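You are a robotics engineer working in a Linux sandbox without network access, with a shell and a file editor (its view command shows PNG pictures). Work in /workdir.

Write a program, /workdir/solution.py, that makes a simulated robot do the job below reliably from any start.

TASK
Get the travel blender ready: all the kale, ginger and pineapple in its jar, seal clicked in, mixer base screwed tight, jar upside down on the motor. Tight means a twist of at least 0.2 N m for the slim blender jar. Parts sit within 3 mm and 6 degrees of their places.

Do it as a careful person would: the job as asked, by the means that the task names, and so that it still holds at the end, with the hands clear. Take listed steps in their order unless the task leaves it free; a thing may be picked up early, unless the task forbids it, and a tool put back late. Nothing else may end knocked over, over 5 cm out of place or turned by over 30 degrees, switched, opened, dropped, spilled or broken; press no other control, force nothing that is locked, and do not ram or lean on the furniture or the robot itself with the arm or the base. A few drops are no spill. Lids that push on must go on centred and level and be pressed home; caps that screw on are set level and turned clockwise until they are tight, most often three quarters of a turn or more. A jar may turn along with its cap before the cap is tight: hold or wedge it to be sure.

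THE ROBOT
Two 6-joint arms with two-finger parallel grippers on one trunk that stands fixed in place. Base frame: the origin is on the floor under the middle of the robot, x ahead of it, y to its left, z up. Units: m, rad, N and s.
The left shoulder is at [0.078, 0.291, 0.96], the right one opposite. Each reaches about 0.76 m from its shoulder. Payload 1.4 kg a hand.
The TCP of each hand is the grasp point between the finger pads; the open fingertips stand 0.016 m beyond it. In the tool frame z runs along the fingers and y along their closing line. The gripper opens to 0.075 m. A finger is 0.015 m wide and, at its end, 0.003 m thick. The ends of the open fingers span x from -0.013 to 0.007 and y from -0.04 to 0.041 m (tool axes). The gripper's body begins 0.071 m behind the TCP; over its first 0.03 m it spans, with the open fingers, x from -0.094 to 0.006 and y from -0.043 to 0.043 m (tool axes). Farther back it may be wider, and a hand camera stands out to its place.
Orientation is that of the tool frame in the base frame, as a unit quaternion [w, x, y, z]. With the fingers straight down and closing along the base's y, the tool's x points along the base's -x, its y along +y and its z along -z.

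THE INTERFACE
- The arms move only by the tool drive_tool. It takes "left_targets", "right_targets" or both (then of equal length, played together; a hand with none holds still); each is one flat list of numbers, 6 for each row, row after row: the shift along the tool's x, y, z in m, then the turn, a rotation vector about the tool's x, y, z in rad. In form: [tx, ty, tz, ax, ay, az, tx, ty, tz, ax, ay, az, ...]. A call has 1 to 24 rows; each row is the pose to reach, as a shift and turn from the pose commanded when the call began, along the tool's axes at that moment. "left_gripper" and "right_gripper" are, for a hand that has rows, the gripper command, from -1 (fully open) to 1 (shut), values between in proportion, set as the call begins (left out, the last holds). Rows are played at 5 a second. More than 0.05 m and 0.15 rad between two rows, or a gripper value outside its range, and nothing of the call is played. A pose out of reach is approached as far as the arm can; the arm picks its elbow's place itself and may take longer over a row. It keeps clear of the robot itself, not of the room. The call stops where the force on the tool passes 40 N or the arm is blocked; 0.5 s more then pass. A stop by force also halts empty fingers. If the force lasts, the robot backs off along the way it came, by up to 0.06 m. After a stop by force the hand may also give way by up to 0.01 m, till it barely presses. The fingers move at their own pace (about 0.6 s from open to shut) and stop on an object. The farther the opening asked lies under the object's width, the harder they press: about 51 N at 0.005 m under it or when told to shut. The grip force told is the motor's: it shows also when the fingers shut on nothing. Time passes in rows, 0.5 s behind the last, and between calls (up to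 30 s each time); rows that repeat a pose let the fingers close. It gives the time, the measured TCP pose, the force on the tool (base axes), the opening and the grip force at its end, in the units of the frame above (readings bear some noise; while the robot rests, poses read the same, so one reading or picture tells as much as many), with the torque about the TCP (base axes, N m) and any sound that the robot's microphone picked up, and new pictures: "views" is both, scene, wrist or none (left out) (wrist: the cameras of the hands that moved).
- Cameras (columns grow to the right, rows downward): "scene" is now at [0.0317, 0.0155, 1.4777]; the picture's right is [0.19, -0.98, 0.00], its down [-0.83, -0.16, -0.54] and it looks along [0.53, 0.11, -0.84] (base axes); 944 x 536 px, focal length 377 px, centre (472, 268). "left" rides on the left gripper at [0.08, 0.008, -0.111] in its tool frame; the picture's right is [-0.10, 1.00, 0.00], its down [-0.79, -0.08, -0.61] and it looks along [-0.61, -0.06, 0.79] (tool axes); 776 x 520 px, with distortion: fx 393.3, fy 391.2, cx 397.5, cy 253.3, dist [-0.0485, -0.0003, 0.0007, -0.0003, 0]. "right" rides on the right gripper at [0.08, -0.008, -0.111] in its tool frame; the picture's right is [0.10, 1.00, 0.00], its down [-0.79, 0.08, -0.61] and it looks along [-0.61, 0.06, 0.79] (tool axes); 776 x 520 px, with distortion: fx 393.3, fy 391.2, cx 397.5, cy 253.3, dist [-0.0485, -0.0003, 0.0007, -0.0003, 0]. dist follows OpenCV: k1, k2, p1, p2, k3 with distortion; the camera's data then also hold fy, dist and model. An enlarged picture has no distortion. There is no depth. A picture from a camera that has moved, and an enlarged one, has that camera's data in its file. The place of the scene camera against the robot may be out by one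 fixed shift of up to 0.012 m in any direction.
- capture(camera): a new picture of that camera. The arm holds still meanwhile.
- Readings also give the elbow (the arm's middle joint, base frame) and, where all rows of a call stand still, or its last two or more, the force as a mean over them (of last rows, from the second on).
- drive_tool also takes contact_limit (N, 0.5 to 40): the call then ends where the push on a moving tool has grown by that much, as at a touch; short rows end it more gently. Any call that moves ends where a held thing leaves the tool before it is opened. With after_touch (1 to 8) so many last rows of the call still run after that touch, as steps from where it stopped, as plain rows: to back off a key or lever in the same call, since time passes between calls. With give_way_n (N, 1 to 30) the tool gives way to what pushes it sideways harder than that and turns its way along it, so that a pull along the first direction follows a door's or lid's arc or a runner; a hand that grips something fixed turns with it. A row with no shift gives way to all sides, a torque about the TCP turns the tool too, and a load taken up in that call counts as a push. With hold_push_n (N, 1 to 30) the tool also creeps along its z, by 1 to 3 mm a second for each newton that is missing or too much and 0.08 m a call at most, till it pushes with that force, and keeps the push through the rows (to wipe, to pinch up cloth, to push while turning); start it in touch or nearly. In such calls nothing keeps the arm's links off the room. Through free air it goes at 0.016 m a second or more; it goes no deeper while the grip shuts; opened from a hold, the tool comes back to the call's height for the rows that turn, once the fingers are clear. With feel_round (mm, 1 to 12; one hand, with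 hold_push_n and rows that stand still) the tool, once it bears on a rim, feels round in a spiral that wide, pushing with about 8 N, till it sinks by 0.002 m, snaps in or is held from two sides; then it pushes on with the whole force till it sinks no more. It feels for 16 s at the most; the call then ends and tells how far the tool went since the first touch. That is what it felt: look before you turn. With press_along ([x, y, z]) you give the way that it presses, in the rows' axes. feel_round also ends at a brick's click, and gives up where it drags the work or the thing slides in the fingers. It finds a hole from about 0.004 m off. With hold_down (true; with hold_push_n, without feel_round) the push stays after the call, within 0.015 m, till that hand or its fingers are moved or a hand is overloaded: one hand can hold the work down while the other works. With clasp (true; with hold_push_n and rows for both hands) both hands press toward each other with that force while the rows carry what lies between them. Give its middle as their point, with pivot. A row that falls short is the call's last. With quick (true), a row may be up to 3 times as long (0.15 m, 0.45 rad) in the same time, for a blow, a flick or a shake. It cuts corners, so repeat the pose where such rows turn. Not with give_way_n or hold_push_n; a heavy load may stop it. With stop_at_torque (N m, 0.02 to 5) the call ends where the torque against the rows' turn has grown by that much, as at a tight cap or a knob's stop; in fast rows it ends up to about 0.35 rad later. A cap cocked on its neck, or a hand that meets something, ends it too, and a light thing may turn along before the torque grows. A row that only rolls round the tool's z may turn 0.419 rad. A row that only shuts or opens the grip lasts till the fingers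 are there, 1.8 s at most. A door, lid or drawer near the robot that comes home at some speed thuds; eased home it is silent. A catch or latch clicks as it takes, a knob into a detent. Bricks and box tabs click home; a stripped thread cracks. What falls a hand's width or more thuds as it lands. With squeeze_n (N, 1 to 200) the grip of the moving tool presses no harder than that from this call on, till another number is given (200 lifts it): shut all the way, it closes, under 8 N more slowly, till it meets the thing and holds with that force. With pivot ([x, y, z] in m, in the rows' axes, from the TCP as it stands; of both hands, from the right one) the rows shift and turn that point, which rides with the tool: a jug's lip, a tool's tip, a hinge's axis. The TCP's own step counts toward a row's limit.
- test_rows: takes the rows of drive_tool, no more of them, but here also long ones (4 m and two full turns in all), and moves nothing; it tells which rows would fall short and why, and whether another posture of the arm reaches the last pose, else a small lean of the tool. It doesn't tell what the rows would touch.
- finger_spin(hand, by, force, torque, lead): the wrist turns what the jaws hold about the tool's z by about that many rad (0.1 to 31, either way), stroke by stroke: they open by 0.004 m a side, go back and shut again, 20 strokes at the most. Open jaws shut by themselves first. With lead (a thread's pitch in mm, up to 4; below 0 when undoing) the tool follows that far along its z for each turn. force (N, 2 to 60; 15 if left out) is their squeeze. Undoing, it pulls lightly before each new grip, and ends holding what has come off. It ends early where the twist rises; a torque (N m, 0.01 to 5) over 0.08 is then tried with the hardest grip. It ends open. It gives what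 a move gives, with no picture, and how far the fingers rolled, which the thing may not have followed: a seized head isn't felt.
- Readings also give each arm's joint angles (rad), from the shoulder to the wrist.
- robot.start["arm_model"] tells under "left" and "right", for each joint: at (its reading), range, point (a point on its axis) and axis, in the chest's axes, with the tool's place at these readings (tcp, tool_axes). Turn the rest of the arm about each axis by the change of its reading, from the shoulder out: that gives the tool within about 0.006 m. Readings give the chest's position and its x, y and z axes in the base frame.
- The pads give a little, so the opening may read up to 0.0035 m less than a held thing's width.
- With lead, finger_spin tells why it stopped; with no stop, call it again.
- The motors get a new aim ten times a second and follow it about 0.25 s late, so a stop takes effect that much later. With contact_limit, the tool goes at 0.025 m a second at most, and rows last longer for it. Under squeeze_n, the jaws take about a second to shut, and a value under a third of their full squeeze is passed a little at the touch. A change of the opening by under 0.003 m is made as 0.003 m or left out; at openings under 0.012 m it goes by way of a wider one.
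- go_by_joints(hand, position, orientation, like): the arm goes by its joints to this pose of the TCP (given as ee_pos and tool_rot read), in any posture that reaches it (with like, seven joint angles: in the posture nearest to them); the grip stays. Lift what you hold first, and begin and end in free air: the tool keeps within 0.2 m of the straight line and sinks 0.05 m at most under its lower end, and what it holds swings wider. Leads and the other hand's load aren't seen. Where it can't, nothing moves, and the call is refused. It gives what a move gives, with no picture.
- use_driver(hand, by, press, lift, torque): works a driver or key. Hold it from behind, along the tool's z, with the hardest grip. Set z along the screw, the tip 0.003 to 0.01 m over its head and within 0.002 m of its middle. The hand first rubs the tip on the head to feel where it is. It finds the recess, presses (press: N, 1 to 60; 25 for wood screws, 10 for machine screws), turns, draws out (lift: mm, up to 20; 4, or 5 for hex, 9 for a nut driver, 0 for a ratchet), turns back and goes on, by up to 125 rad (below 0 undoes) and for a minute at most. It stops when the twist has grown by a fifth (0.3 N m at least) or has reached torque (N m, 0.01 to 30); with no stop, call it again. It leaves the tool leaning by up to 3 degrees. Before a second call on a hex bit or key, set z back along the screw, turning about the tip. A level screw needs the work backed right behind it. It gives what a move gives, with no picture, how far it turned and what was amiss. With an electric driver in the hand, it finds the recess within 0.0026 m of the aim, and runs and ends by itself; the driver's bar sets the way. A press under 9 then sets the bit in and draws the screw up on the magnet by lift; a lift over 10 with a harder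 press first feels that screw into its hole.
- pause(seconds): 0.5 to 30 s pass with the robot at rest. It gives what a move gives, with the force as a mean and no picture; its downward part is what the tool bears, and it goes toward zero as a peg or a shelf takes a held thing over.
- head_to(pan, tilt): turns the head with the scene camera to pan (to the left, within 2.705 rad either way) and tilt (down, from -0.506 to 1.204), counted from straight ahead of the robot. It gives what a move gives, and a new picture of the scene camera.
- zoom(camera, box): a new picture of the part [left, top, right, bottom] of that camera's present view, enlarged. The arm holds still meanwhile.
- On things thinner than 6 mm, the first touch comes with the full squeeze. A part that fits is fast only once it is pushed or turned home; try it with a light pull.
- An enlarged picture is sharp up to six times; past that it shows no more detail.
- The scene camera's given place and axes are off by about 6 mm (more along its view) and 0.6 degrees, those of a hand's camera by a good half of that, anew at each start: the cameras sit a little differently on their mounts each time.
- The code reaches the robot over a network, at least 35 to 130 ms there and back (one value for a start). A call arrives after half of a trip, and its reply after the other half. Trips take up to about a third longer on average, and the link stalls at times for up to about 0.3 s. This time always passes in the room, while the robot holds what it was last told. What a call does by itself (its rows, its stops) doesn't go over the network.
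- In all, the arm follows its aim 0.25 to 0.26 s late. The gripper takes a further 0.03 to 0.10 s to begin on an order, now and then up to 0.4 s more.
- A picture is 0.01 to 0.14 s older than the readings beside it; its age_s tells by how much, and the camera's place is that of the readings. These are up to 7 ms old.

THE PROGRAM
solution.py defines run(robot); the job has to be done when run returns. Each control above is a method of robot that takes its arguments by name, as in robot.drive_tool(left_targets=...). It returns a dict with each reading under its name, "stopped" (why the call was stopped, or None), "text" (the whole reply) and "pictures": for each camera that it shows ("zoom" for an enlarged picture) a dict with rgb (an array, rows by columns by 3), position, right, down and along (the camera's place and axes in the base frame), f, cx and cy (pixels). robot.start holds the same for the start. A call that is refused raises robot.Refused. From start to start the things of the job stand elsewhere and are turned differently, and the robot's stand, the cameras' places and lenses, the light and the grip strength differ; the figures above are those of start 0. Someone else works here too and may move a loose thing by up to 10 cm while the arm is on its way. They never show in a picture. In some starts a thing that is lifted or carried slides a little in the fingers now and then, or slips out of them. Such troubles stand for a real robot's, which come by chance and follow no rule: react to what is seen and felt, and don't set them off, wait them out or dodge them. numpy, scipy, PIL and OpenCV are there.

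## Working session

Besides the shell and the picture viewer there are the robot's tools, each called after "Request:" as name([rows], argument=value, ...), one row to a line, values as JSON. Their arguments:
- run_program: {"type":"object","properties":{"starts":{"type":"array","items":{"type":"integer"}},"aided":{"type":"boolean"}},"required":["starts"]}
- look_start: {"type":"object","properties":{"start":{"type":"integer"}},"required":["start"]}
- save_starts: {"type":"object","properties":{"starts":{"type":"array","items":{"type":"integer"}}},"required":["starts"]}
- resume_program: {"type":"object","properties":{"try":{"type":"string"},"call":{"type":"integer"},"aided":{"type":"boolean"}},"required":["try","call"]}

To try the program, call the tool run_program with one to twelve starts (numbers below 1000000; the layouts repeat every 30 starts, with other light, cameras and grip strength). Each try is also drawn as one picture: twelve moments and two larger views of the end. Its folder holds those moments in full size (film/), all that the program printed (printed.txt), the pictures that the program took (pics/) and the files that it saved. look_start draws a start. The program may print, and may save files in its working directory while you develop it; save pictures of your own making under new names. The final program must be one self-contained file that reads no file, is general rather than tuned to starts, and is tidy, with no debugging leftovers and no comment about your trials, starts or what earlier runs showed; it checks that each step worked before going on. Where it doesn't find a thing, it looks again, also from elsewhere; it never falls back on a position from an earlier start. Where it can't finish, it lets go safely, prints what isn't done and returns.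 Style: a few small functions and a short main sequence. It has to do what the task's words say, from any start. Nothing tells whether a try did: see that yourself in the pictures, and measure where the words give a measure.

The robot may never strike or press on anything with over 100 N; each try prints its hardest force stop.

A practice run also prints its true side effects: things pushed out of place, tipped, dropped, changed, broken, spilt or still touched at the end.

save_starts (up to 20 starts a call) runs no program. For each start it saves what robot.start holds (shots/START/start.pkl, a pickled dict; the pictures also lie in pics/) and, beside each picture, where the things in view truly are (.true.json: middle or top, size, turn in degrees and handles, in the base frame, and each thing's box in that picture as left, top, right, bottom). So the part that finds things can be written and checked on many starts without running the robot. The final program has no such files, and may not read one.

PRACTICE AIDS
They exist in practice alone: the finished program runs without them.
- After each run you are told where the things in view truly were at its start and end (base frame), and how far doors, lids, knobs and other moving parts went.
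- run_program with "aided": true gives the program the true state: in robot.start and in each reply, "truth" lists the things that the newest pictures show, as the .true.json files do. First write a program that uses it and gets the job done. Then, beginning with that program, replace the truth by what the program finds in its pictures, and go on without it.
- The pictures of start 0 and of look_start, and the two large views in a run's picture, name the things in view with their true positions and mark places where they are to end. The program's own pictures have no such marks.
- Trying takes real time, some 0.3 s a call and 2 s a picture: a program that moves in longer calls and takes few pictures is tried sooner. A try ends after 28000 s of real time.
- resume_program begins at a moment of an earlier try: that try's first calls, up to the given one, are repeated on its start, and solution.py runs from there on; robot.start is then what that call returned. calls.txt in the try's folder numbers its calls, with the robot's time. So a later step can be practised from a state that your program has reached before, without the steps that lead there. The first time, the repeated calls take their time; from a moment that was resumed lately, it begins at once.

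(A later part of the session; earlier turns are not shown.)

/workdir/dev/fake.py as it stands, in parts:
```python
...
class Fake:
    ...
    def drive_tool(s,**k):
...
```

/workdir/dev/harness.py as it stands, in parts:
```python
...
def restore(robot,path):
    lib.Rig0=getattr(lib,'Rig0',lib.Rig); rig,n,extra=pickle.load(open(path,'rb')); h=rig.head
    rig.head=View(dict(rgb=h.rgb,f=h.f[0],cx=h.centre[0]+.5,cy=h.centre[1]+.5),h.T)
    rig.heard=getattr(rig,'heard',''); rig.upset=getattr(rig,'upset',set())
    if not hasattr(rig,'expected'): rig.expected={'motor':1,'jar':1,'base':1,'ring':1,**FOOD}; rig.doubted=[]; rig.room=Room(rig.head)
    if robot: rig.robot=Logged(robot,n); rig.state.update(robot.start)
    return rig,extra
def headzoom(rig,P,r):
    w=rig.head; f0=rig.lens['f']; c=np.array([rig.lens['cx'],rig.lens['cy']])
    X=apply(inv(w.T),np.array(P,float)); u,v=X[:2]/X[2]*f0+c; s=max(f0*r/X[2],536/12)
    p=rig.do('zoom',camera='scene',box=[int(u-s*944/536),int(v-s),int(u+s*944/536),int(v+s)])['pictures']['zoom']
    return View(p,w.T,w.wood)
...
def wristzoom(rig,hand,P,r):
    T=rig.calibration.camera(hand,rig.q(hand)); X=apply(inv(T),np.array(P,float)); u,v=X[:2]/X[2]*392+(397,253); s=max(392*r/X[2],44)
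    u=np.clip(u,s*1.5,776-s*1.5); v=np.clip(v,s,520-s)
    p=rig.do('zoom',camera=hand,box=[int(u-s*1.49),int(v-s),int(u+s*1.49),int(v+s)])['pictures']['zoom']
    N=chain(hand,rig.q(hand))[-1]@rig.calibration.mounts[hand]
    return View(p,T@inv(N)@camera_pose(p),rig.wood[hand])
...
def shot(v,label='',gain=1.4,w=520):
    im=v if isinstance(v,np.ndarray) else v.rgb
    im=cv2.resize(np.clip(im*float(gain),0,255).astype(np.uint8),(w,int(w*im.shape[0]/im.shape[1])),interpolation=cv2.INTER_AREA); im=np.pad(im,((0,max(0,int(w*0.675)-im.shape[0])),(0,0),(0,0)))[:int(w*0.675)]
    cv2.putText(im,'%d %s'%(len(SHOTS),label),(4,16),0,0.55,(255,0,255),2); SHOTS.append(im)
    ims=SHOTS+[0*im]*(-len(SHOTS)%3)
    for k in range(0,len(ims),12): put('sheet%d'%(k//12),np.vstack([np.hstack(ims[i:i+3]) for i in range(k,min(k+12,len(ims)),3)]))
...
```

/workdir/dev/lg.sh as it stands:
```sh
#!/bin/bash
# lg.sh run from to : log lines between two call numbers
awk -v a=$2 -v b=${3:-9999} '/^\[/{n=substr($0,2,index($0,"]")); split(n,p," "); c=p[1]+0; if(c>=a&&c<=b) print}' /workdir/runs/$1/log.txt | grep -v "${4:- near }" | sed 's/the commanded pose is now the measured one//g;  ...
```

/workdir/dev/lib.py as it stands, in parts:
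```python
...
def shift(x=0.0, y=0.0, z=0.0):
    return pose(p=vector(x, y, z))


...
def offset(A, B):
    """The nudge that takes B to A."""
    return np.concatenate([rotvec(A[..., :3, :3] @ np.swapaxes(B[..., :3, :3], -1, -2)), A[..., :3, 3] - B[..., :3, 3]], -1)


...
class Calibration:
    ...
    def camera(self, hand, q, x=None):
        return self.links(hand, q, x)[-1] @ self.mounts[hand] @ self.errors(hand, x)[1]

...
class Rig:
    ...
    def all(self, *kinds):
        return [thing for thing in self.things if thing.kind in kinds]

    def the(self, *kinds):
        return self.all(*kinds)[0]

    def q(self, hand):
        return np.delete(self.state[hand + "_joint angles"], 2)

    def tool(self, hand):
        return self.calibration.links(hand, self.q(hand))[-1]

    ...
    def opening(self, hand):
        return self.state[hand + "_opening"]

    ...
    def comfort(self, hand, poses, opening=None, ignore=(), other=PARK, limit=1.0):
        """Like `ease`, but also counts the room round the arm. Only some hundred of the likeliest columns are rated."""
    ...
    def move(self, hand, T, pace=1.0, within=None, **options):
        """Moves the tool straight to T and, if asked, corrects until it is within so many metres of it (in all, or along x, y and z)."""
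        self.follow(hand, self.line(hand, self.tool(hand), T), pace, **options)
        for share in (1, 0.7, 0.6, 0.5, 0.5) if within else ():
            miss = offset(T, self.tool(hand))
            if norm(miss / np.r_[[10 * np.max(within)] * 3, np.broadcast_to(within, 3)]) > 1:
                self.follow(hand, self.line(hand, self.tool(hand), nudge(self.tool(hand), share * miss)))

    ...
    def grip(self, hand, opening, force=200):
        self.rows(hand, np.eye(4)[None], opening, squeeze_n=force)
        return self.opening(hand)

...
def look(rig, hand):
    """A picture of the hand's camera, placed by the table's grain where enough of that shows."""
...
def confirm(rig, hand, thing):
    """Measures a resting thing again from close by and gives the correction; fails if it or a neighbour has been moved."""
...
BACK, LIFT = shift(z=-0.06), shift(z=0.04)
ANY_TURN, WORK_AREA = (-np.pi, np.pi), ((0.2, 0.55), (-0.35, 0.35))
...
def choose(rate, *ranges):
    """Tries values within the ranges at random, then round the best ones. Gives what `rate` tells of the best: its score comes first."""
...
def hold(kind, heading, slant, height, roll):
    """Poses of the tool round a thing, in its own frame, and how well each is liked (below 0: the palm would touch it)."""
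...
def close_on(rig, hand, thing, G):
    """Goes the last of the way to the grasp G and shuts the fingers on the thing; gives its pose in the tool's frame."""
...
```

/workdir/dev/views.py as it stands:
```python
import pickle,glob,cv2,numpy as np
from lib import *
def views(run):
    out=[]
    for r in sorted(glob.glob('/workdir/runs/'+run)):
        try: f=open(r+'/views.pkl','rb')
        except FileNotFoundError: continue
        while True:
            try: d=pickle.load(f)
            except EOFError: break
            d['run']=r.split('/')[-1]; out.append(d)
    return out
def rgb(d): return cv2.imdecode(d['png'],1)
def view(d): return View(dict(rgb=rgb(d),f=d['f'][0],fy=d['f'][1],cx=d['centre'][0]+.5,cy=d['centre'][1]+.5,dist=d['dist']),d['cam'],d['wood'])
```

Request:
run_program(starts=[151,181,171,133,164,150], aided=true)

```text
start 151: the program ran to its end; ended at 300 s after 204 calls; force stops 0; side effects: none; picture: runs/048_start151/film.png
truly, at the start (base frame, m): small mixer base middle [0.476, -0.107, 0.758], turned -106.0 degrees; pineapple cube middle [0.281, 0.048, 0.752], turned -73.0 degrees; pineapple cube middle [0.462, 0.0, 0.752], turned -144.0 degrees; pineapple cube middle [0.535, 0.245, 0.752], turned 115.0 degrees; ginger nub middle [0.464, 0.261, 0.751], turned -83.0 degrees; kale wad middle [0.422, 0.088, 0.752], turned 57.0 degrees; kale wad middle [0.357, 0.022, 0.752], turned 75.0 degrees; kale wad middle [0.441, 0.314, 0.752], turned 129.0 degrees; seal ring middle [0.735, -0.055, 0.757], turned -45.0 degrees; slim blender jar middle [0.609, 0.024, 0.817], turned 110.0 degrees; ginger shot pack middle [0.244, 0.477, 0.758], turned 43.0 degrees; green mailer right lid wing middle [0.151, 0.541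, 0.741], turned to 0.0 degrees (shut 90.0, open 0.0); green mailer lid middle [0.083, 0.606, 0.741], turned to -0.0 degrees (shut 90.0, open 0.0); green mailer tuck flap middle [0.134, 0.657, 0.741], turned to 0.0 degrees (shut 90.0, open 0.0); green mailer back wall middle [0.03, 0.553, 0.741], turned to -0.0 degrees (shut 90.0, open 0.0); leaflet middle [0.257, 0.78, 0.873], turned -45.0 degrees
truly, at the end (base frame, m): small mixer base middle [0.467, -0.105, 0.758], turned -107.0 degrees; pineapple cube middle [0.281, 0.048, 0.752], turned -73.0 degrees; pineapple cube middle [0.462, 0.0, 0.752], turned -144.0 degrees; pineapple cube middle [0.535, 0.245, 0.752], turned 115.0 degrees; ginger nub middle [0.464, 0.261, 0.751], turned -83.0 degrees; kale wad middle [0.422, 0.088, 0.752], turned 57.0 degrees; kale wad middle [0.357, 0.022, 0.752], turned 75.0 degrees; kale wad middle [0.441, 0.314, 0.752], turned 129.0 degrees; seal ring middle [0.467, -0.105, 0.76], turned -70.0 degrees; slim blender jar middle [0.609, 0.024, 0.817], turned 110.0 degrees
truly, parts that move: green mailer right lid wing turns from 90 (shut) to 0 (open) degrees: 0 at the start, 0 to 0 on the way, 0 at the end; green mailer lid turns from 90 (shut) to 0 (open) degrees: -0 at the start, -0 to -0 on the way, -0 at the end; green mailer tuck flap turns from 90 (shut) to 0 (open) degrees: 0 at the start, 0 to 0 on the way, 0 at the end; green mailer back wall turns from 90 (shut) to 0 (open) degrees: -0 at the start, -0 to -0 on the way, -0 at the end
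  ! close_on call 83 the fingers did not close on the ring
  ! sweep_rim call 126 the right hand lost its hold
cpu 69 rss 344 MB

start 181: the program ran to its end; ended at 279 s after 184 calls; force stops 0; side effects: none; picture: runs/048_start181/film.png
truly, at the start (base frame, m): small mixer base middle [0.476, -0.107, 0.758], turned -106.0 degrees; pineapple cube middle [0.281, 0.048, 0.752], turned -73.0 degrees; pineapple cube middle [0.462, 0.0, 0.752], turned -144.0 degrees; pineapple cube middle [0.535, 0.245, 0.752], turned 115.0 degrees; ginger nub middle [0.464, 0.261, 0.751], turned -83.0 degrees; kale wad middle [0.422, 0.088, 0.752], turned 57.0 degrees; kale wad middle [0.357, 0.022, 0.752], turned 75.0 degrees; kale wad middle [0.441, 0.314, 0.752], turned 129.0 degrees; seal ring middle [0.735, -0.055, 0.757], turned -45.0 degrees; slim blender jar middle [0.609, 0.024, 0.817], turned 110.0 degrees; ginger shot pack middle [0.244, 0.477, 0.758], turned 43.0 degrees; green mailer right lid wing middle [0.151, 0.541, 0.741], turned to 0.0 degrees (shut 90.0, open 0.0); green mailer lid middle [0.083, 0.606, 0.741], turned to -0.0 degrees (shut 90.0, open 0.0); green mailer tuck flap middle [0.134, 0.657, 0.741], turned to 0.0 degrees (shut 90.0, open 0.0); green mailer back wall middle [0.03, 0.553, 0.741], turned to -0.0 degrees (shut 90.0, open 0.0); leaflet middle [0.257, 0.78, 0.873], turned -45.0 degrees
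truly, at the end (base frame, m): small mixer base middle [0.47, -0.109, 0.758], turned -112.0 degrees; pineapple cube middle [0.281, 0.048, 0.752], turned -73.0 degrees; pineapple cube middle [0.462, 0.0, 0.752], turned -144.0 degrees; pineapple cube middle [0.535, 0.245, 0.752], turned 115.0 degrees; ginger nub middle [0.464, 0.261, 0.751], turned -83.0 degrees; kale wad middle [0.422, 0.088, 0.752], turned 57.0 degrees; kale wad middle [0.357, 0.022, 0.752], turned 75.0 degrees; kale wad middle [0.441, 0.314, 0.752], turned 129.0 degrees; seal ring middle [0.47, -0.109, 0.76], turned 10.0 degrees; slim blender jar middle [0.609, 0.024, 0.817], turned 110.0 degrees
truly, parts that move: green mailer right lid wing turns from 90 (shut) to 0 (open) degrees: 0 at the start, 0 to 0 on the way, 0 at the end; green mailer lid turns from 90 (shut) to 0 (open) degrees: -0 at the start, -0 to -0 on the way, -0 at the end; green mailer tuck flap turns from 90 (shut) to 0 (open) degrees: 0 at the start, 0 to 0 on the way, 0 at the end; green mailer back wall turns from 90 (shut) to 0 (open) degrees: -0 at the start, -0 to -0 on the way, -0 at the end
  ! close_on call 70 the fingers did not close on the ring
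  ! close_on call 94 the fingers did not close on the ring
cpu 71 rss 337 MB

start 171: the program ran to its end; ended at 197 s after 136 calls; force stops 0; side effects: none; picture: runs/048_start171/film.png
truly, at the start (base frame, m): small mixer base middle [0.495, -0.145, 0.758], turned -73.0 degrees; pineapple cube middle [0.369, -0.072, 0.752], turned 154.0 degrees; pineapple cube middle [0.406, 0.24, 0.752], turned 123.0 degrees; pineapple cube middle [0.561, 0.164, 0.752], turned -173.0 degrees; ginger nub middle [0.53, -0.049, 0.751], turned 47.0 degrees; kale wad middle [0.292, 0.317, 0.752], turned -45.0 degrees; kale wad middle [0.425, -0.002, 0.752], turned 177.0 degrees; kale wad middle [0.289, 0.002, 0.752], turned 12.0 degrees; seal ring middle [0.73, -0.124, 0.757], turned -20.0 degrees; slim blender jar middle [0.657, -0.007, 0.817], turned 105.0 degrees; small chopping board middle [0.339, 0.148, 0.746], turned -45.0 degrees; travel blender motor middle [0.548, 0.067, 0.791], turned -45.0 degrees; ginger shot pack middle [0.244, 0.407, 0.758], turned 43.0 degrees
truly, at the end (base frame, m): small mixer base middle [0.496, -0.143, 0.758], turned -73.0 degrees; pineapple cube middle [0.369, -0.072, 0.752], turned 154.0 degrees; pineapple cube middle [0.406, 0.24, 0.752], turned 123.0 degrees; pineapple cube middle [0.561, 0.164, 0.752], turned -173.0 degrees; ginger nub middle [0.53, -0.049, 0.751], turned 47.0 degrees; kale wad middle [0.292, 0.317, 0.752], turned -45.0 degrees; kale wad middle [0.425, -0.002, 0.752], turned 177.0 degrees; kale wad middle [0.289, 0.002, 0.752], turned 12.0 degrees; seal ring middle [0.496, -0.143, 0.76], turned -30.0 degrees; slim blender jar middle [0.657, -0.007, 0.817], turned 105.0 degrees
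cpu 54 rss 343 MB

start 133: the program ran to its end; ended at 221 s after 143 calls; force stops 0; side effects: none; picture: runs/048_start133/film.png
truly, at the start (base frame, m): small mixer base middle [0.336, -0.385, 0.758], turned -93.0 degrees; pineapple cube middle [0.305, -0.195, 0.752], turned -109.0 degrees; pineapple cube middle [0.399, -0.19, 0.752], turned -77.0 degrees; pineapple cube middle [0.324, -0.099, 0.752], turned 47.0 degrees; ginger nub middle [0.57, -0.144, 0.751], turned -146.0 degrees; kale wad middle [0.582, -0.019, 0.752], turned -126.0 degrees; kale wad middle [0.522, 0.115, 0.752], turned -136.0 degrees; kale wad middle [0.389, -0.308, 0.752], turned 116.0 degrees; seal ring middle [0.504, -0.54, 0.757], turned -65.0 degrees; slim blender jar middle [0.568, -0.406, 0.817], turned 104.0 degrees; small chopping board middle [0.445, -0.035, 0.746], turned -90.0 degrees; travel blender motor middle [0.535, -0.24, 0.791], turned -90.0 degrees; green mailer right inner wall middle [0.386, 0.253, 0.741], turned to 0.0 degrees (shut 90.0, open 0.0); green mailer right wall top middle [0.386, 0.28, 0.741], turned to 0.0 degrees (shut 90.0, open 0.0); drying rest middle [0.504, -0.54, 0.747], turned -65.0 degrees; green mailer right front ear middle [0.311, 0.313, 0.741], turned to -0.0 degrees (shut 90.0, open 0.0)
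truly, at the end (base frame, m): small mixer base middle [0.336, -0.385, 0.758], turned -93.0 degrees; pineapple cube middle [0.305, -0.195, 0.752], turned -109.0 degrees; pineapple cube middle [0.399, -0.19, 0.752], turned -77.0 degrees; pineapple cube middle [0.324, -0.099, 0.752], turned 47.0 degrees; ginger nub middle [0.57, -0.144, 0.751], turned -146.0 degrees; kale wad middle [0.582, -0.019, 0.752], turned -126.0 degrees; kale wad middle [0.522, 0.115, 0.752], turned -136.0 degrees; kale wad middle [0.389, -0.308, 0.752], turned 116.0 degrees; seal ring middle [0.336, -0.385, 0.76], turned -39.0 degrees; slim blender jar middle [0.568, -0.406, 0.817], turned 104.0 degrees
truly, parts that move: green mailer right inner wall turns from 90 (shut) to 0 (open) degrees: 0 at the start, 0 to 0 on the way, 0 at the end; green mailer right wall top turns from 90 (shut) to 0 (open) degrees: 0 at the start, 0 to 0 on the way, 0 at the end; green mailer right front ear turns from 90 (shut) to 0 (open) degrees: -0 at the start, -0 to -0 on the way, -0 at the end; green mailer right outer wall turns from 90 (shut) to 0 (open) degrees: 0 at the start, 0 to 0 on the way, 0 at the end; green mailer right back ear turns from 90 (shut) to 0 (open) degrees: 0 at the start, 0 to 0 on the way, 0 at the end; green mailer front wall turns from 90 (shut) to 0 (open) degrees: 0 at the start, 0 to 0 on the way, 0 at the end
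  ! close_on call 67 the fingers did not close on the ring
cpu 65 rss 372 MB

start 164: the program ran to its end; ended at 352 s after 225 calls; force stops 0; side effects: none; picture: runs/048_start164/film.png
truly, at the start (base frame, m): small mixer base middle [0.477, -0.05, 0.758], turned 128.0 degrees; pineapple cube middle [0.409, 0.091, 0.752], turned 14.0 degrees; pineapple cube middle [0.5, 0.293, 0.752], turned -158.0 degrees; pineapple cube middle [0.35, 0.208, 0.764], turned -50.0 degrees; ginger nub middle [0.547, 0.076, 0.751], turned -48.0 degrees; kale wad middle [0.366, 0.435, 0.752], turned 23.0 degrees; kale wad middle [0.289, 0.144, 0.752], turned 44.0 degrees; kale wad middle [0.478, 0.128, 0.752], turned -48.0 degrees; seal ring middle [0.676, 0.003, 0.757], turned -47.0 degrees; slim blender jar middle [0.684, 0.135, 0.817], turned 140.0 degrees; small chopping board middle [0.329, 0.274, 0.746], turned -45.0 degrees; travel blender motor middle [0.548, 0.209, 0.791], turned -45.0 degrees; ginger shot pack middle [0.244, 0.548, 0.758], turned 43.0 degrees; leaflet middle [0.712, 0.429, 0.873], turned -62.0 degrees; green mailer right outer wall middle [0.056, 0.49, 0.741], turned to 0.0 degrees (shut 90.0, open 0.0); green mailer right back ear middle [0.105, 0.547, 0.741], turned to 0.0 degrees (shut 90.0, open 0.0)
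truly, at the end (base frame, m): small mixer base middle [0.266, 0.299, 0.77], turned 70.0 degrees; pineapple cube middle [0.409, 0.091, 0.752], turned 14.0 degrees; pineapple cube middle [0.5, 0.293, 0.752], turned -158.0 degrees; pineapple cube middle [0.351, 0.208, 0.764], turned -50.0 degrees; ginger nub middle [0.547, 0.076, 0.751], turned -48.0 degrees; kale wad middle [0.366, 0.435, 0.752], turned 23.0 degrees; kale wad middle [0.289, 0.144, 0.752], turned 44.0 degrees; kale wad middle [0.478, 0.128, 0.752], turned -48.0 degrees; seal ring middle [0.266, 0.299, 0.772], turned -116.0 degrees; slim blender jar middle [0.684, 0.135, 0.817], turned 140.0 degrees
truly, parts that move: green mailer right outer wall turns from 90 (shut) to 0 (open) degrees: 0 at the start, 0 to 0 on the way, 0 at the end; green mailer right back ear turns from 90 (shut) to 0 (open) degrees: 0 at the start, 0 to 0 on the way, 0 at the end; green mailer right lid wing turns from 90 (shut) to 0 (open) degrees: 0 at the start, 0 to 0 on the way, 0 at the end; green mailer right inner wall turns from 90 (shut) to 0 (open) degrees: 0 at the start, 0 to 0 on the way, 0 at the end
  ! take call 63 the left hand lost its hold
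  ! fit_seal call 166 the seal did not click
cpu 86 rss 341 MB

start 150: the program ran to its end; ended at 242 s after 159 calls; force stops 0; side effects: none; picture: runs/048_start150/film.png
truly, at the start (base frame, m): small mixer base middle [0.503, -0.086, 0.758], turned 124.0 degrees; pineapple cube middle [0.374, 0.366, 0.752], turned 120.0 degrees; pineapple cube middle [0.477, 0.26, 0.752], turned 31.0 degrees; pineapple cube middle [0.412, -0.046, 0.752], turned 93.0 degrees; ginger nub middle [0.382, 0.032, 0.751], turned -90.0 degrees; kale wad middle [0.469, 0.066, 0.752], turned 38.0 degrees; kale wad middle [0.346, -0.004, 0.752], turned 98.0 degrees; kale wad middle [0.294, 0.064, 0.752], turned 127.0 degrees; seal ring middle [0.714, -0.105, 0.757], turned -28.0 degrees; slim blender jar middle [0.678, 0.04, 0.817], turned 115.0 degrees; small chopping board middle [0.339, 0.219, 0.746], turned -45.0 degrees; travel blender motor middle [0.548, 0.138, 0.791], turned -45.0 degrees; ginger shot pack middle [0.244, 0.477, 0.758], turned 43.0 degrees
truly, at the end (base frame, m): small mixer base middle [0.274, 0.23, 0.77], turned -159.0 degrees; pineapple cube middle [0.374, 0.366, 0.752], turned 120.0 degrees; pineapple cube middle [0.477, 0.26, 0.752], turned 31.0 degrees; pineapple cube middle [0.412, -0.046, 0.752], turned 93.0 degrees; ginger nub middle [0.382, 0.032, 0.751], turned -90.0 degrees; kale wad middle [0.469, 0.066, 0.752], turned 38.0 degrees; kale wad middle [0.346, -0.004, 0.752], turned 98.0 degrees; kale wad middle [0.294, 0.064, 0.752], turned 127.0 degrees; seal ring middle [0.274, 0.23, 0.772], turned 21.0 degrees; slim blender jar middle [0.678, 0.04, 0.817], turned 115.0 degrees
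truly, parts that move: green mailer right lid wing turns from 90 (shut) to 0 (open) degrees: 0 at the start, 0 to 0 on the way, 0 at the end; green mailer back wall turns from 90 (shut) to 0 (open) degrees: -0 at the start, -0 to -0 on the way, -0 at the end; green mailer right inner wall turns from 90 (shut) to 0 (open) degrees: 0 at the start, 0 to 0 on the way, 0 at the end; green mailer right wall top turns from 90 (shut) to 0 (open) degrees: 0 at the start, 0 to 0 on the way, 0 at the end; green mailer right outer wall turns from 90 (shut) to 0 (open) degrees: 0 at the start, 0 to 0 on the way, 0 at the end
cpu 66 rss 340 MB
```

```bash
cd /workdir/dev; cat > ringlog.sh <<'E'
for r in /workdir/runs/$1_*; do echo == ${r##*/}; awk '/lay_seal/{f=1} f' $r/log.txt | grep -E "closed ring|close_on.*ring|move the ring|hold moved|drive_tool.*stopped|!" | head -${2:-10}| sed 's/  */ /g; s/the commanded.*//; s/^\[ *\([0-9]*\) [0-9]*s\]/\1/; s/close_on.*z\[/z[/' | cut -c1-110; done
E
bash ringlog.sh 048
```

```text
== 048_start133
56 plan move the ring 0.98
60 z[ 0.12 -0.1 -0.99] 
65 closed ring [-0.3 -0.3 -0.1] [ 0.5 -1.1 -0.9] 0.0057
67 ! close_on call 67 the fingers did not close on the ring
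74 plan move the ring 0.98
77 z[ 0.19 -0.12 -0.97] 
80 closed ring [0.9 0.3 0.4] [0.9 0.3 0.5] 0.0042
86 hold moved 1.2 before err [-1. 0. 0.] after err [-2. 1. -0.]
== 048_start150
79 plan move the ring 0.70
83 z[ 0.7 0.37 -0.61] 
90 closed ring [-0.2 -0.5 -0.2] [ 0.7 -0.2 -0.4] 0.0043
96 hold moved 1.1 before err [ 0. 2. -0.] after err [ 1. 2. -1.]
== 048_start151
56 plan move the ring 0.05
60 z[ 0.81 0.17 -0.55] 
69 closed ring [ 1.5 -0.3 1.8] [ 4.6 -0. 3.2] 0.0
73 closed ring [-1.2 0.3 0. ] [-0.2 -0.6 1.7] 0.0
81 closed ring [0.6 0.1 0.5] [4. 1.4 3.3] 0.0
83 ! close_on call 83 the fingers did not close on the ring
91 plan move the ring 0.90
94 z[ 0.6 0.29 -0.75] 
99 closed ring [-0.7 -0.7 -0. ] [ 0. -0.7 -0.2] 0.0044
105 hold moved 1.4 before err [ 2. -2. 0.] after err [ 2. -1. -1.]
== 048_start164
101 plan move the ring 0.89
105 z[ 0.74 0.01 -0.67] 
109 closed ring [ 0.1 -0.3 0.8] [-0. -0.7 -0.3] 0.0048
115 hold moved 1.6 before err [-0. -1. -1.] after err [ 0. -0. 0.]
166 ! fit_seal call 166 the seal did not click
== 048_start171
56 plan move the ring 0.52
60 z[ 0.72 0.36 -0.59] 
67 closed ring [1.1 0.3 0.6] [1.1 1.3 0.4] 0.0046
73 hold moved 3.0 before err [ 1. -0. -1.] after err [ 3. 1. -0.]
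== 048_start181
56 plan move the ring 0.09
60 z[ 0.81 0.17 -0.56] 
68 closed ring [1.2 0. 2. ] [-1. -1.7 -3.2] 0.0
70 ! close_on call 70 the fingers did not close on the ring
78 plan move the ring 0.06
81 z[ 0.81 0.18 -0.56] 
89 closed ring [-0. -0.9 1.6] [-0.1 -0.8 1.3] 0.0
92 closed ring [-0.5 0.2 0.8] [-0.5 -0.6 -0.4] 0.0
94 ! close_on call 94 the fingers did not close on the ring
102 plan move the ring 0.88
```

```bash
cd /workdir/dev; python3 - <<'E'
from views import *
for r in ('048_start151','048_start181','048_start133'):
  seen=None
  for d in views(r):
    t={u['name'][:4]:(u['centre'],u['yaw'],u['tilt']) for u in d['truth'] or [] if 'rest' in u['name'] or 'seal' in u['name']}
    if len(t)==2 and t!=seen and d['n']<125: print(r[-3:],d['n'],t); seen=t
E
./lg.sh 048_start164 56 72 | cut -c1-140; ./lg.sh 048_start164 115 225 | grep -E "truth|heard|!|fit base|plan" | cut -c1-140;  ./lg.sh 048_start151 112 130 | cut -c1-140
```

```text
151 60 {'seal': ([0.735, -0.055, 0.757], -45.0, 0), 'dryi': ([0.735, -0.055, 0.747], -45.0, 0)}
151 94 {'seal': ([0.657, -0.074, 0.757], -8.0, 0), 'dryi': ([0.675, -0.073, 0.747], -37.0, 0)}
151 103 {'seal': ([0.471, -0.103, 0.824], -72.0, 1), 'dryi': ([0.674, -0.073, 0.747], -36.0, 0)}
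151 114 {'seal': ([0.469, -0.104, 0.761], -73.0, 0), 'dryi': ([0.674, -0.073, 0.747], -36.0, 0)}
181 60 {'seal': ([0.735, -0.055, 0.757], -45.0, 0), 'dryi': ([0.735, -0.055, 0.747], -45.0, 0)}
181 81 {'seal': ([0.735, -0.05, 0.757], -47.0, 0), 'dryi': ([0.736, -0.05, 0.747], -47.0, 0)}
181 105 {'seal': ([0.695, -0.062, 0.757], -50.0, 0), 'dryi': ([0.694, -0.063, 0.747], -50.0, 0)}
181 114 {'seal': ([0.466, -0.106, 0.82], 10.0, 2), 'dryi': ([0.694, -0.063, 0.747], -50.0, 0)}
181 122 {'seal': ([0.472, -0.105, 0.761], 12.0, 0), 'dryi': ([0.694, -0.063, 0.747], -50.0, 0)}
133 60 {'seal': ([0.504, -0.54, 0.757], -65.0, 0), 'dryi': ([0.504, -0.54, 0.747], -65.0, 0)}
133 77 {'seal': ([0.499, -0.539, 0.757], -74.0, 0), 'dryi': ([0.5, -0.544, 0.747], -66.0, 0)}
133 84 {'seal': ([0.333, -0.382, 0.826], -40.0, 3), 'dryi': ([0.5, -0.544, 0.747], -66.0, 0)}
133 96 {'seal': ([0.336, -0.385, 0.761], -39.0, 0), 'dryi': ([0.5, -0.544, 0.747], -66.0, 0)}
[ 56 96s] things rest@[0.673 0.003 0.74 ] motor@[0.546 0.208 0.74 ] jar@[0.679 0.136 0.74 ] base@[ 0.474 -0.05 0.74 ] ring@[0.673 0.003 0.75
[ 56 96s] fit_seal 
[ 56 96s] bring_base base@[ 0.474 -0.05 0.74 ] 
[ 56 96s] plan stand the base 0.87
[ 56 96s] relocate base@[ 0.474 -0.05 0.74 ] 
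[ 56 96s] plan move the base 0.96
[ 56 96s] take left base@[ 0.474 -0.05 0.74 ] T[ 0.473 -0.049 0.767] z[ 0.21 -0.16 -0.96] 
[ 56 96s] grasp left base@[ 0.474 -0.05 0.74 ] T[ 0.473 -0.049 0.767] z[ 0.21 -0.16 -0.96] 
[ 59 109s] fit base 0.92 moved [ 0. 0. 0. -1. 0.7 0. ] err [-1. 1. 1.]
[ 59 109s] close_on left base@[ 0.473 -0.05 0.74 ] T[ 0.472 -0.049 0.767] z[ 0.21 -0.16 -0.96] 
[ 62 114s] closed base [-0.2 0.6 -0.2] [-0. 0.5 -0.4] 0.0596
[ 63 114s] [63] drive_tool {} -> stopped in row 3 (left hand): the held thing left the tool; 
[ 63 116s] ! take call 63 the left hand lost its hold
[ 63 116s] Trying again, since the left hand lost its hold.
[ 63 116s] free_hands 
[ 66 123s] survey 
[ 71 123s] things rest@[0.673 0.003 0.74 ] motor@[0.546 0.208 0.74 ] jar@[0.679 0.136 0.74 ] base@[ 0.473 -0.049 0.74 ] ring@[0.673 0.003 0.
[ 71 123s] fit_seal 
[ 71 123s] bring_base base@[ 0.473 -0.049 0.74 ] 
[ 71 123s] plan stand the base 0.87
[ 71 123s] relocate base@[ 0.473 -0.049 0.74 ] 
[ 71 123s] plan move the base 0.96
[ 71 123s] take left base@[ 0.473 -0.049 0.74 ] T[ 0.472 -0.049 0.768] z[ 0.27 -0.04 -0.96] 
[ 71 123s] grasp left base@[ 0.473 -0.049 0.74 ] T[ 0.472 -0.049 0.768] z[ 0.27 -0.04 -0.96] 
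[121 212s] truth seal ring [0.263, 0.303, 0.773] [0.054, 0.052, 0.004] yaw -116.0 tilt 0 [0.771, 0.775]
[121 212s] truth small mixer base [0.263, 0.302, 0.77] [0.06, 0.06, 0.036] yaw 75.0 tilt 0 [0.752, 0.788]
[121 212s] plan press the seal in 1.00
[124 216s] fit base 0.69 moved [0. 0. 0. 0.1 0.8 0. ] err [-1. -1. 1.]
[139 233s] truth seal ring [0.262, 0.301, 0.773] [0.054, 0.052, 0.004] yaw -117.0 tilt 0 [0.771, 0.775]
[139 233s] truth small mixer base [0.262, 0.301, 0.77] [0.06, 0.06, 0.036] yaw 69.0 tilt 0 [0.752, 0.788]
[153 251s] truth seal ring [0.263, 0.301, 0.773] [0.054, 0.052, 0.004] yaw -117.0 tilt 0 [0.771, 0.775]
[153 251s] truth small mixer base [0.263, 0.301, 0.77] [0.06, 0.06, 0.036] yaw 69.0 tilt 0 [0.752, 0.788]
[156 254s] fit base 0.87 moved [ 0. 0. 0. 1.4 -1.7 0. ] err [ 1. -1. 1.]
[166 273s] fit base 0.87 moved [ 0. 0. 0. 1.1 -0.7 0. ] err [ 1. -1. 1.]
[166 273s] ! fit_seal call 166 the seal did not click
[173 281s] plan press the seal in 1.00
[176 289s] fit base 0.73 moved [ 0. 0. 0. -0.3 -0.7 0. ] err [ 1. -1. 1.]
[188 304s] truth seal ring [0.265, 0.299, 0.773] [0.054, 0.052, 0.004] yaw -116.0 tilt 0 [0.771, 0.775]
[188 304s] truth small mixer base [0.264, 0.299, 0.77] [0.06, 0.06, 0.036] yaw 70.0 tilt 0 [0.752, 0.788]
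[198 319s] truth seal ring [0.265, 0.299, 0.773] [0.054, 0.052, 0.004] yaw -116.0 tilt 0 [0.771, 0.775]
[198 319s] truth small mixer base [0.265, 0.299, 0.77] [0.06, 0.06, 0.036] yaw 70.0 tilt 0 [0.752, 0.788]
[201 321s] fit base 0.93 moved [0. 0. 0. 0.3 0. 0. ] err [ 0. -0. 1.]
[210 334s] [210] drive_tool {'hold_push_n': 16, 'press_along': [0.21900716095616088, 0.006465429218118612, 0.9757018303123899]} -> None hear
[212 339s] fit base 0.93 moved [0. 0. 0. 0.6 0.5 0. ] err [-0. 0. 1.]
[114 181s] truth seal ring [0.469, -0.104, 0.761] [0.054, 0.052, 0.004] yaw -73.0 tilt 0 [0.759, 0.763]
[114 181s] truth small mixer base [0.469, -0.104, 0.758] [0.06, 0.06, 0.036] yaw -113.0 tilt 0 [0.74, 0.776]
[114 181s] press_seal 
[114 181s] plan press the seal in 1.00
[117 186s] fit base 0.78 moved [ 0. 0. 0. 1.4 -1.2 0. ] err [ 0. -1. 1.]
[118 186s] sweep_rim right base@[ 0.471 -0.105 0.74 ] 
[126 196s] [126] drive_tool {'squeeze_n': 5, 'right_gripper': -0.30666666666666687} -> stopped in row 1 (right hand): the held thing left th
[126 198s] ! sweep_rim call 126 the right hand lost its hold
[126 198s] Trying again, since the right hand lost its hold.
[126 198s] free_hands 
[129 205s] survey 
```

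```bash
cd /workdir; cat > solution.py <<'E'
import sys; sys.path.insert(0,'/workdir/dev')
from harness import *
def run(robot):
    rig,_=restore(robot,'/workdir/runs/048_start181/cal.pkl'); h='right'; ring=rig.the('ring')
    def rate(heading,slant,height,roll):
        H,liking=hold('ring',heading,slant,height,roll); here=ring.T@H
        return rig.comfort(h,[here,here@BACK],0.019,[ring,*rig.all('rest')])*liking,here,heading,slant,roll
    s,G,*w=choose(rate,ANY_TURN,(0.1,1.1),(0.0014,0.0014),(-0.6,-0.5)); print(s,w)
    rig.move(h,G@BACK,within=0.002); v=look(rig,h); print('cam-model',offset(v.T,rig.calibration.camera(h,rig.q(h)))*1000)
    G=confirm(rig,h,ring)@G
    def see(l):
        print(l,((rig.tool(h)-G)[:3,3]*1000).round(1),rig.opening(h),rig.state[h+'_force'],rig.state[h+'_wrist_torque'])
        shot(wristzoom(rig,h,ring.at,0.035),l); t=rig.robot.truth; print('    ',t['seal ring']['centre'],t['seal ring']['tilt'],t['drying rest']['centre'])
    rig.move(h,shift(z=0.012)@G,0.6,within=0.002); see('above'); v=look(rig,h); print('cam-model',offset(v.T,rig.calibration.camera(h,rig.q(h)))*1000)
    rig.move(h,shift(z=0.005)@G,0.4); see('5')
    rig.move(h,G,0.4); see('0')
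    rig.move(h,G,0.4,within=(0.003,0.003,0.0008)); see('0 again'); shot(headzoom(rig,ring.at-[0.06,0.02,0],0.09),'head')
    rig.grip(h,0,12); see('shut')
E
```

```text
(no output)
```

Request:
resume_program(try="048_start181", call=60, aided=true)

```text
start 181: the program ran to its end; ended at 131 s after 24 calls; force stops 0; side effects: none; picture: runs/049_start181/film.png
truly, at the start (base frame, m): small mixer base middle [0.476, -0.107, 0.758], turned -106.0 degrees; pineapple cube middle [0.281, 0.048, 0.752], turned -73.0 degrees; pineapple cube middle [0.462, 0.0, 0.752], turned -144.0 degrees; pineapple cube middle [0.535, 0.245, 0.752], turned 115.0 degrees; ginger nub middle [0.464, 0.261, 0.751], turned -83.0 degrees; kale wad middle [0.422, 0.088, 0.752], turned 57.0 degrees; kale wad middle [0.357, 0.022, 0.752], turned 75.0 degrees; kale wad middle [0.441, 0.314, 0.752], turned 129.0 degrees; seal ring middle [0.735, -0.055, 0.757], turned -45.0 degrees; slim blender jar middle [0.609, 0.024, 0.817], turned 110.0 degrees; ginger shot pack middle [0.244, 0.477, 0.758], turned 43.0 degrees; green mailer right lid wing middle [0.151, 0.541, 0.741], turned to 0.0 degrees (shut 90.0, open 0.0); green mailer lid middle [0.083, 0.606, 0.741], turned to -0.0 degrees (shut 90.0, open 0.0); green mailer tuck flap middle [0.134, 0.657, 0.741], turned to 0.0 degrees (shut 90.0, open 0.0); green mailer back wall middle [0.03, 0.553, 0.741], turned to -0.0 degrees (shut 90.0, open 0.0); leaflet middle [0.257, 0.78, 0.873], turned -45.0 degrees
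truly, at the end (base frame, m): small mixer base middle [0.476, -0.107, 0.758], turned -106.0 degrees; pineapple cube middle [0.281, 0.048, 0.752], turned -73.0 degrees; pineapple cube middle [0.462, 0.0, 0.752], turned -144.0 degrees; pineapple cube middle [0.535, 0.245, 0.752], turned 115.0 degrees; ginger nub middle [0.464, 0.261, 0.751], turned -83.0 degrees; kale wad middle [0.422, 0.088, 0.752], turned 57.0 degrees; kale wad middle [0.357, 0.022, 0.752], turned 75.0 degrees; kale wad middle [0.441, 0.314, 0.752], turned 129.0 degrees; seal ring middle [0.737, -0.055, 0.757], turned -48.0 degrees; slim blender jar middle [0.609, 0.024, 0.817], turned 110.0 degrees; drying rest middle [0.736, -0.055, 0.747], turned -45.0 degrees; travel blender motor middle [0.548, 0.138, 0.791], turned -45.0 degrees
truly, parts that move: green mailer right lid wing turns from 90 (shut) to 0 (open) degrees: 0 at the start, 0 to 0 on the way, 0 at the end; green mailer lid turns from 90 (shut) to 0 (open) degrees: -0 at the start, -0 to -0 on the way, -0 at the end; green mailer tuck flap turns from 90 (shut) to 0 (open) degrees: 0 at the start, 0 to 0 on the way, 0 at the end; green mailer back wall turns from 90 (shut) to 0 (open) degrees: -0 at the start, -0 to -0 on the way, -0 at the end
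0.08638139373529022 [np.float64(0.29463523925231283), np.float64(0.974402268356174), np.float64(-0.5236045494749005)]
cam-model [0. 0. 0. 0. 0. 0.]
above [ 0.6  0.4 12. ] 0.0189 [-3.1, -1.8, 0.8] [0.01, 0.01, -0.02]
     [0.735, -0.055, 0.757] 0 [0.735, -0.055, 0.747]
cam-model [0. 0. 0. 0. 0. 0.]
5 [-0.5 -0.6  4.4] 0.0189 [0.1, 0.1, 0.3] [0.05, -0.07, 0.0]
     [0.735, -0.055, 0.757] 0 [0.735, -0.055, 0.747]
0 [-0.5 -0.3  1.5] 0.0189 [-4.4, -1.6, 1.3] [-0.02, 0.01, 0.0]
     [0.735, -0.055, 0.757] 0 [0.735, -0.055, 0.747]
0 again [-1.3 -0.3 -1.2] 0.0189 [1.0, 1.6, 0.5] [-0.02, -0.03, 0.01]
     [0.737, -0.055, 0.757] 1 [0.736, -0.055, 0.747]
shut [-4.3 -2.  -6.9] 0.0 [-3.4, -2.7, 0.5] [0.0, 0.0, -0.01]
     [0.737, -0.055, 0.757] 0 [0.736, -0.055, 0.747]
```

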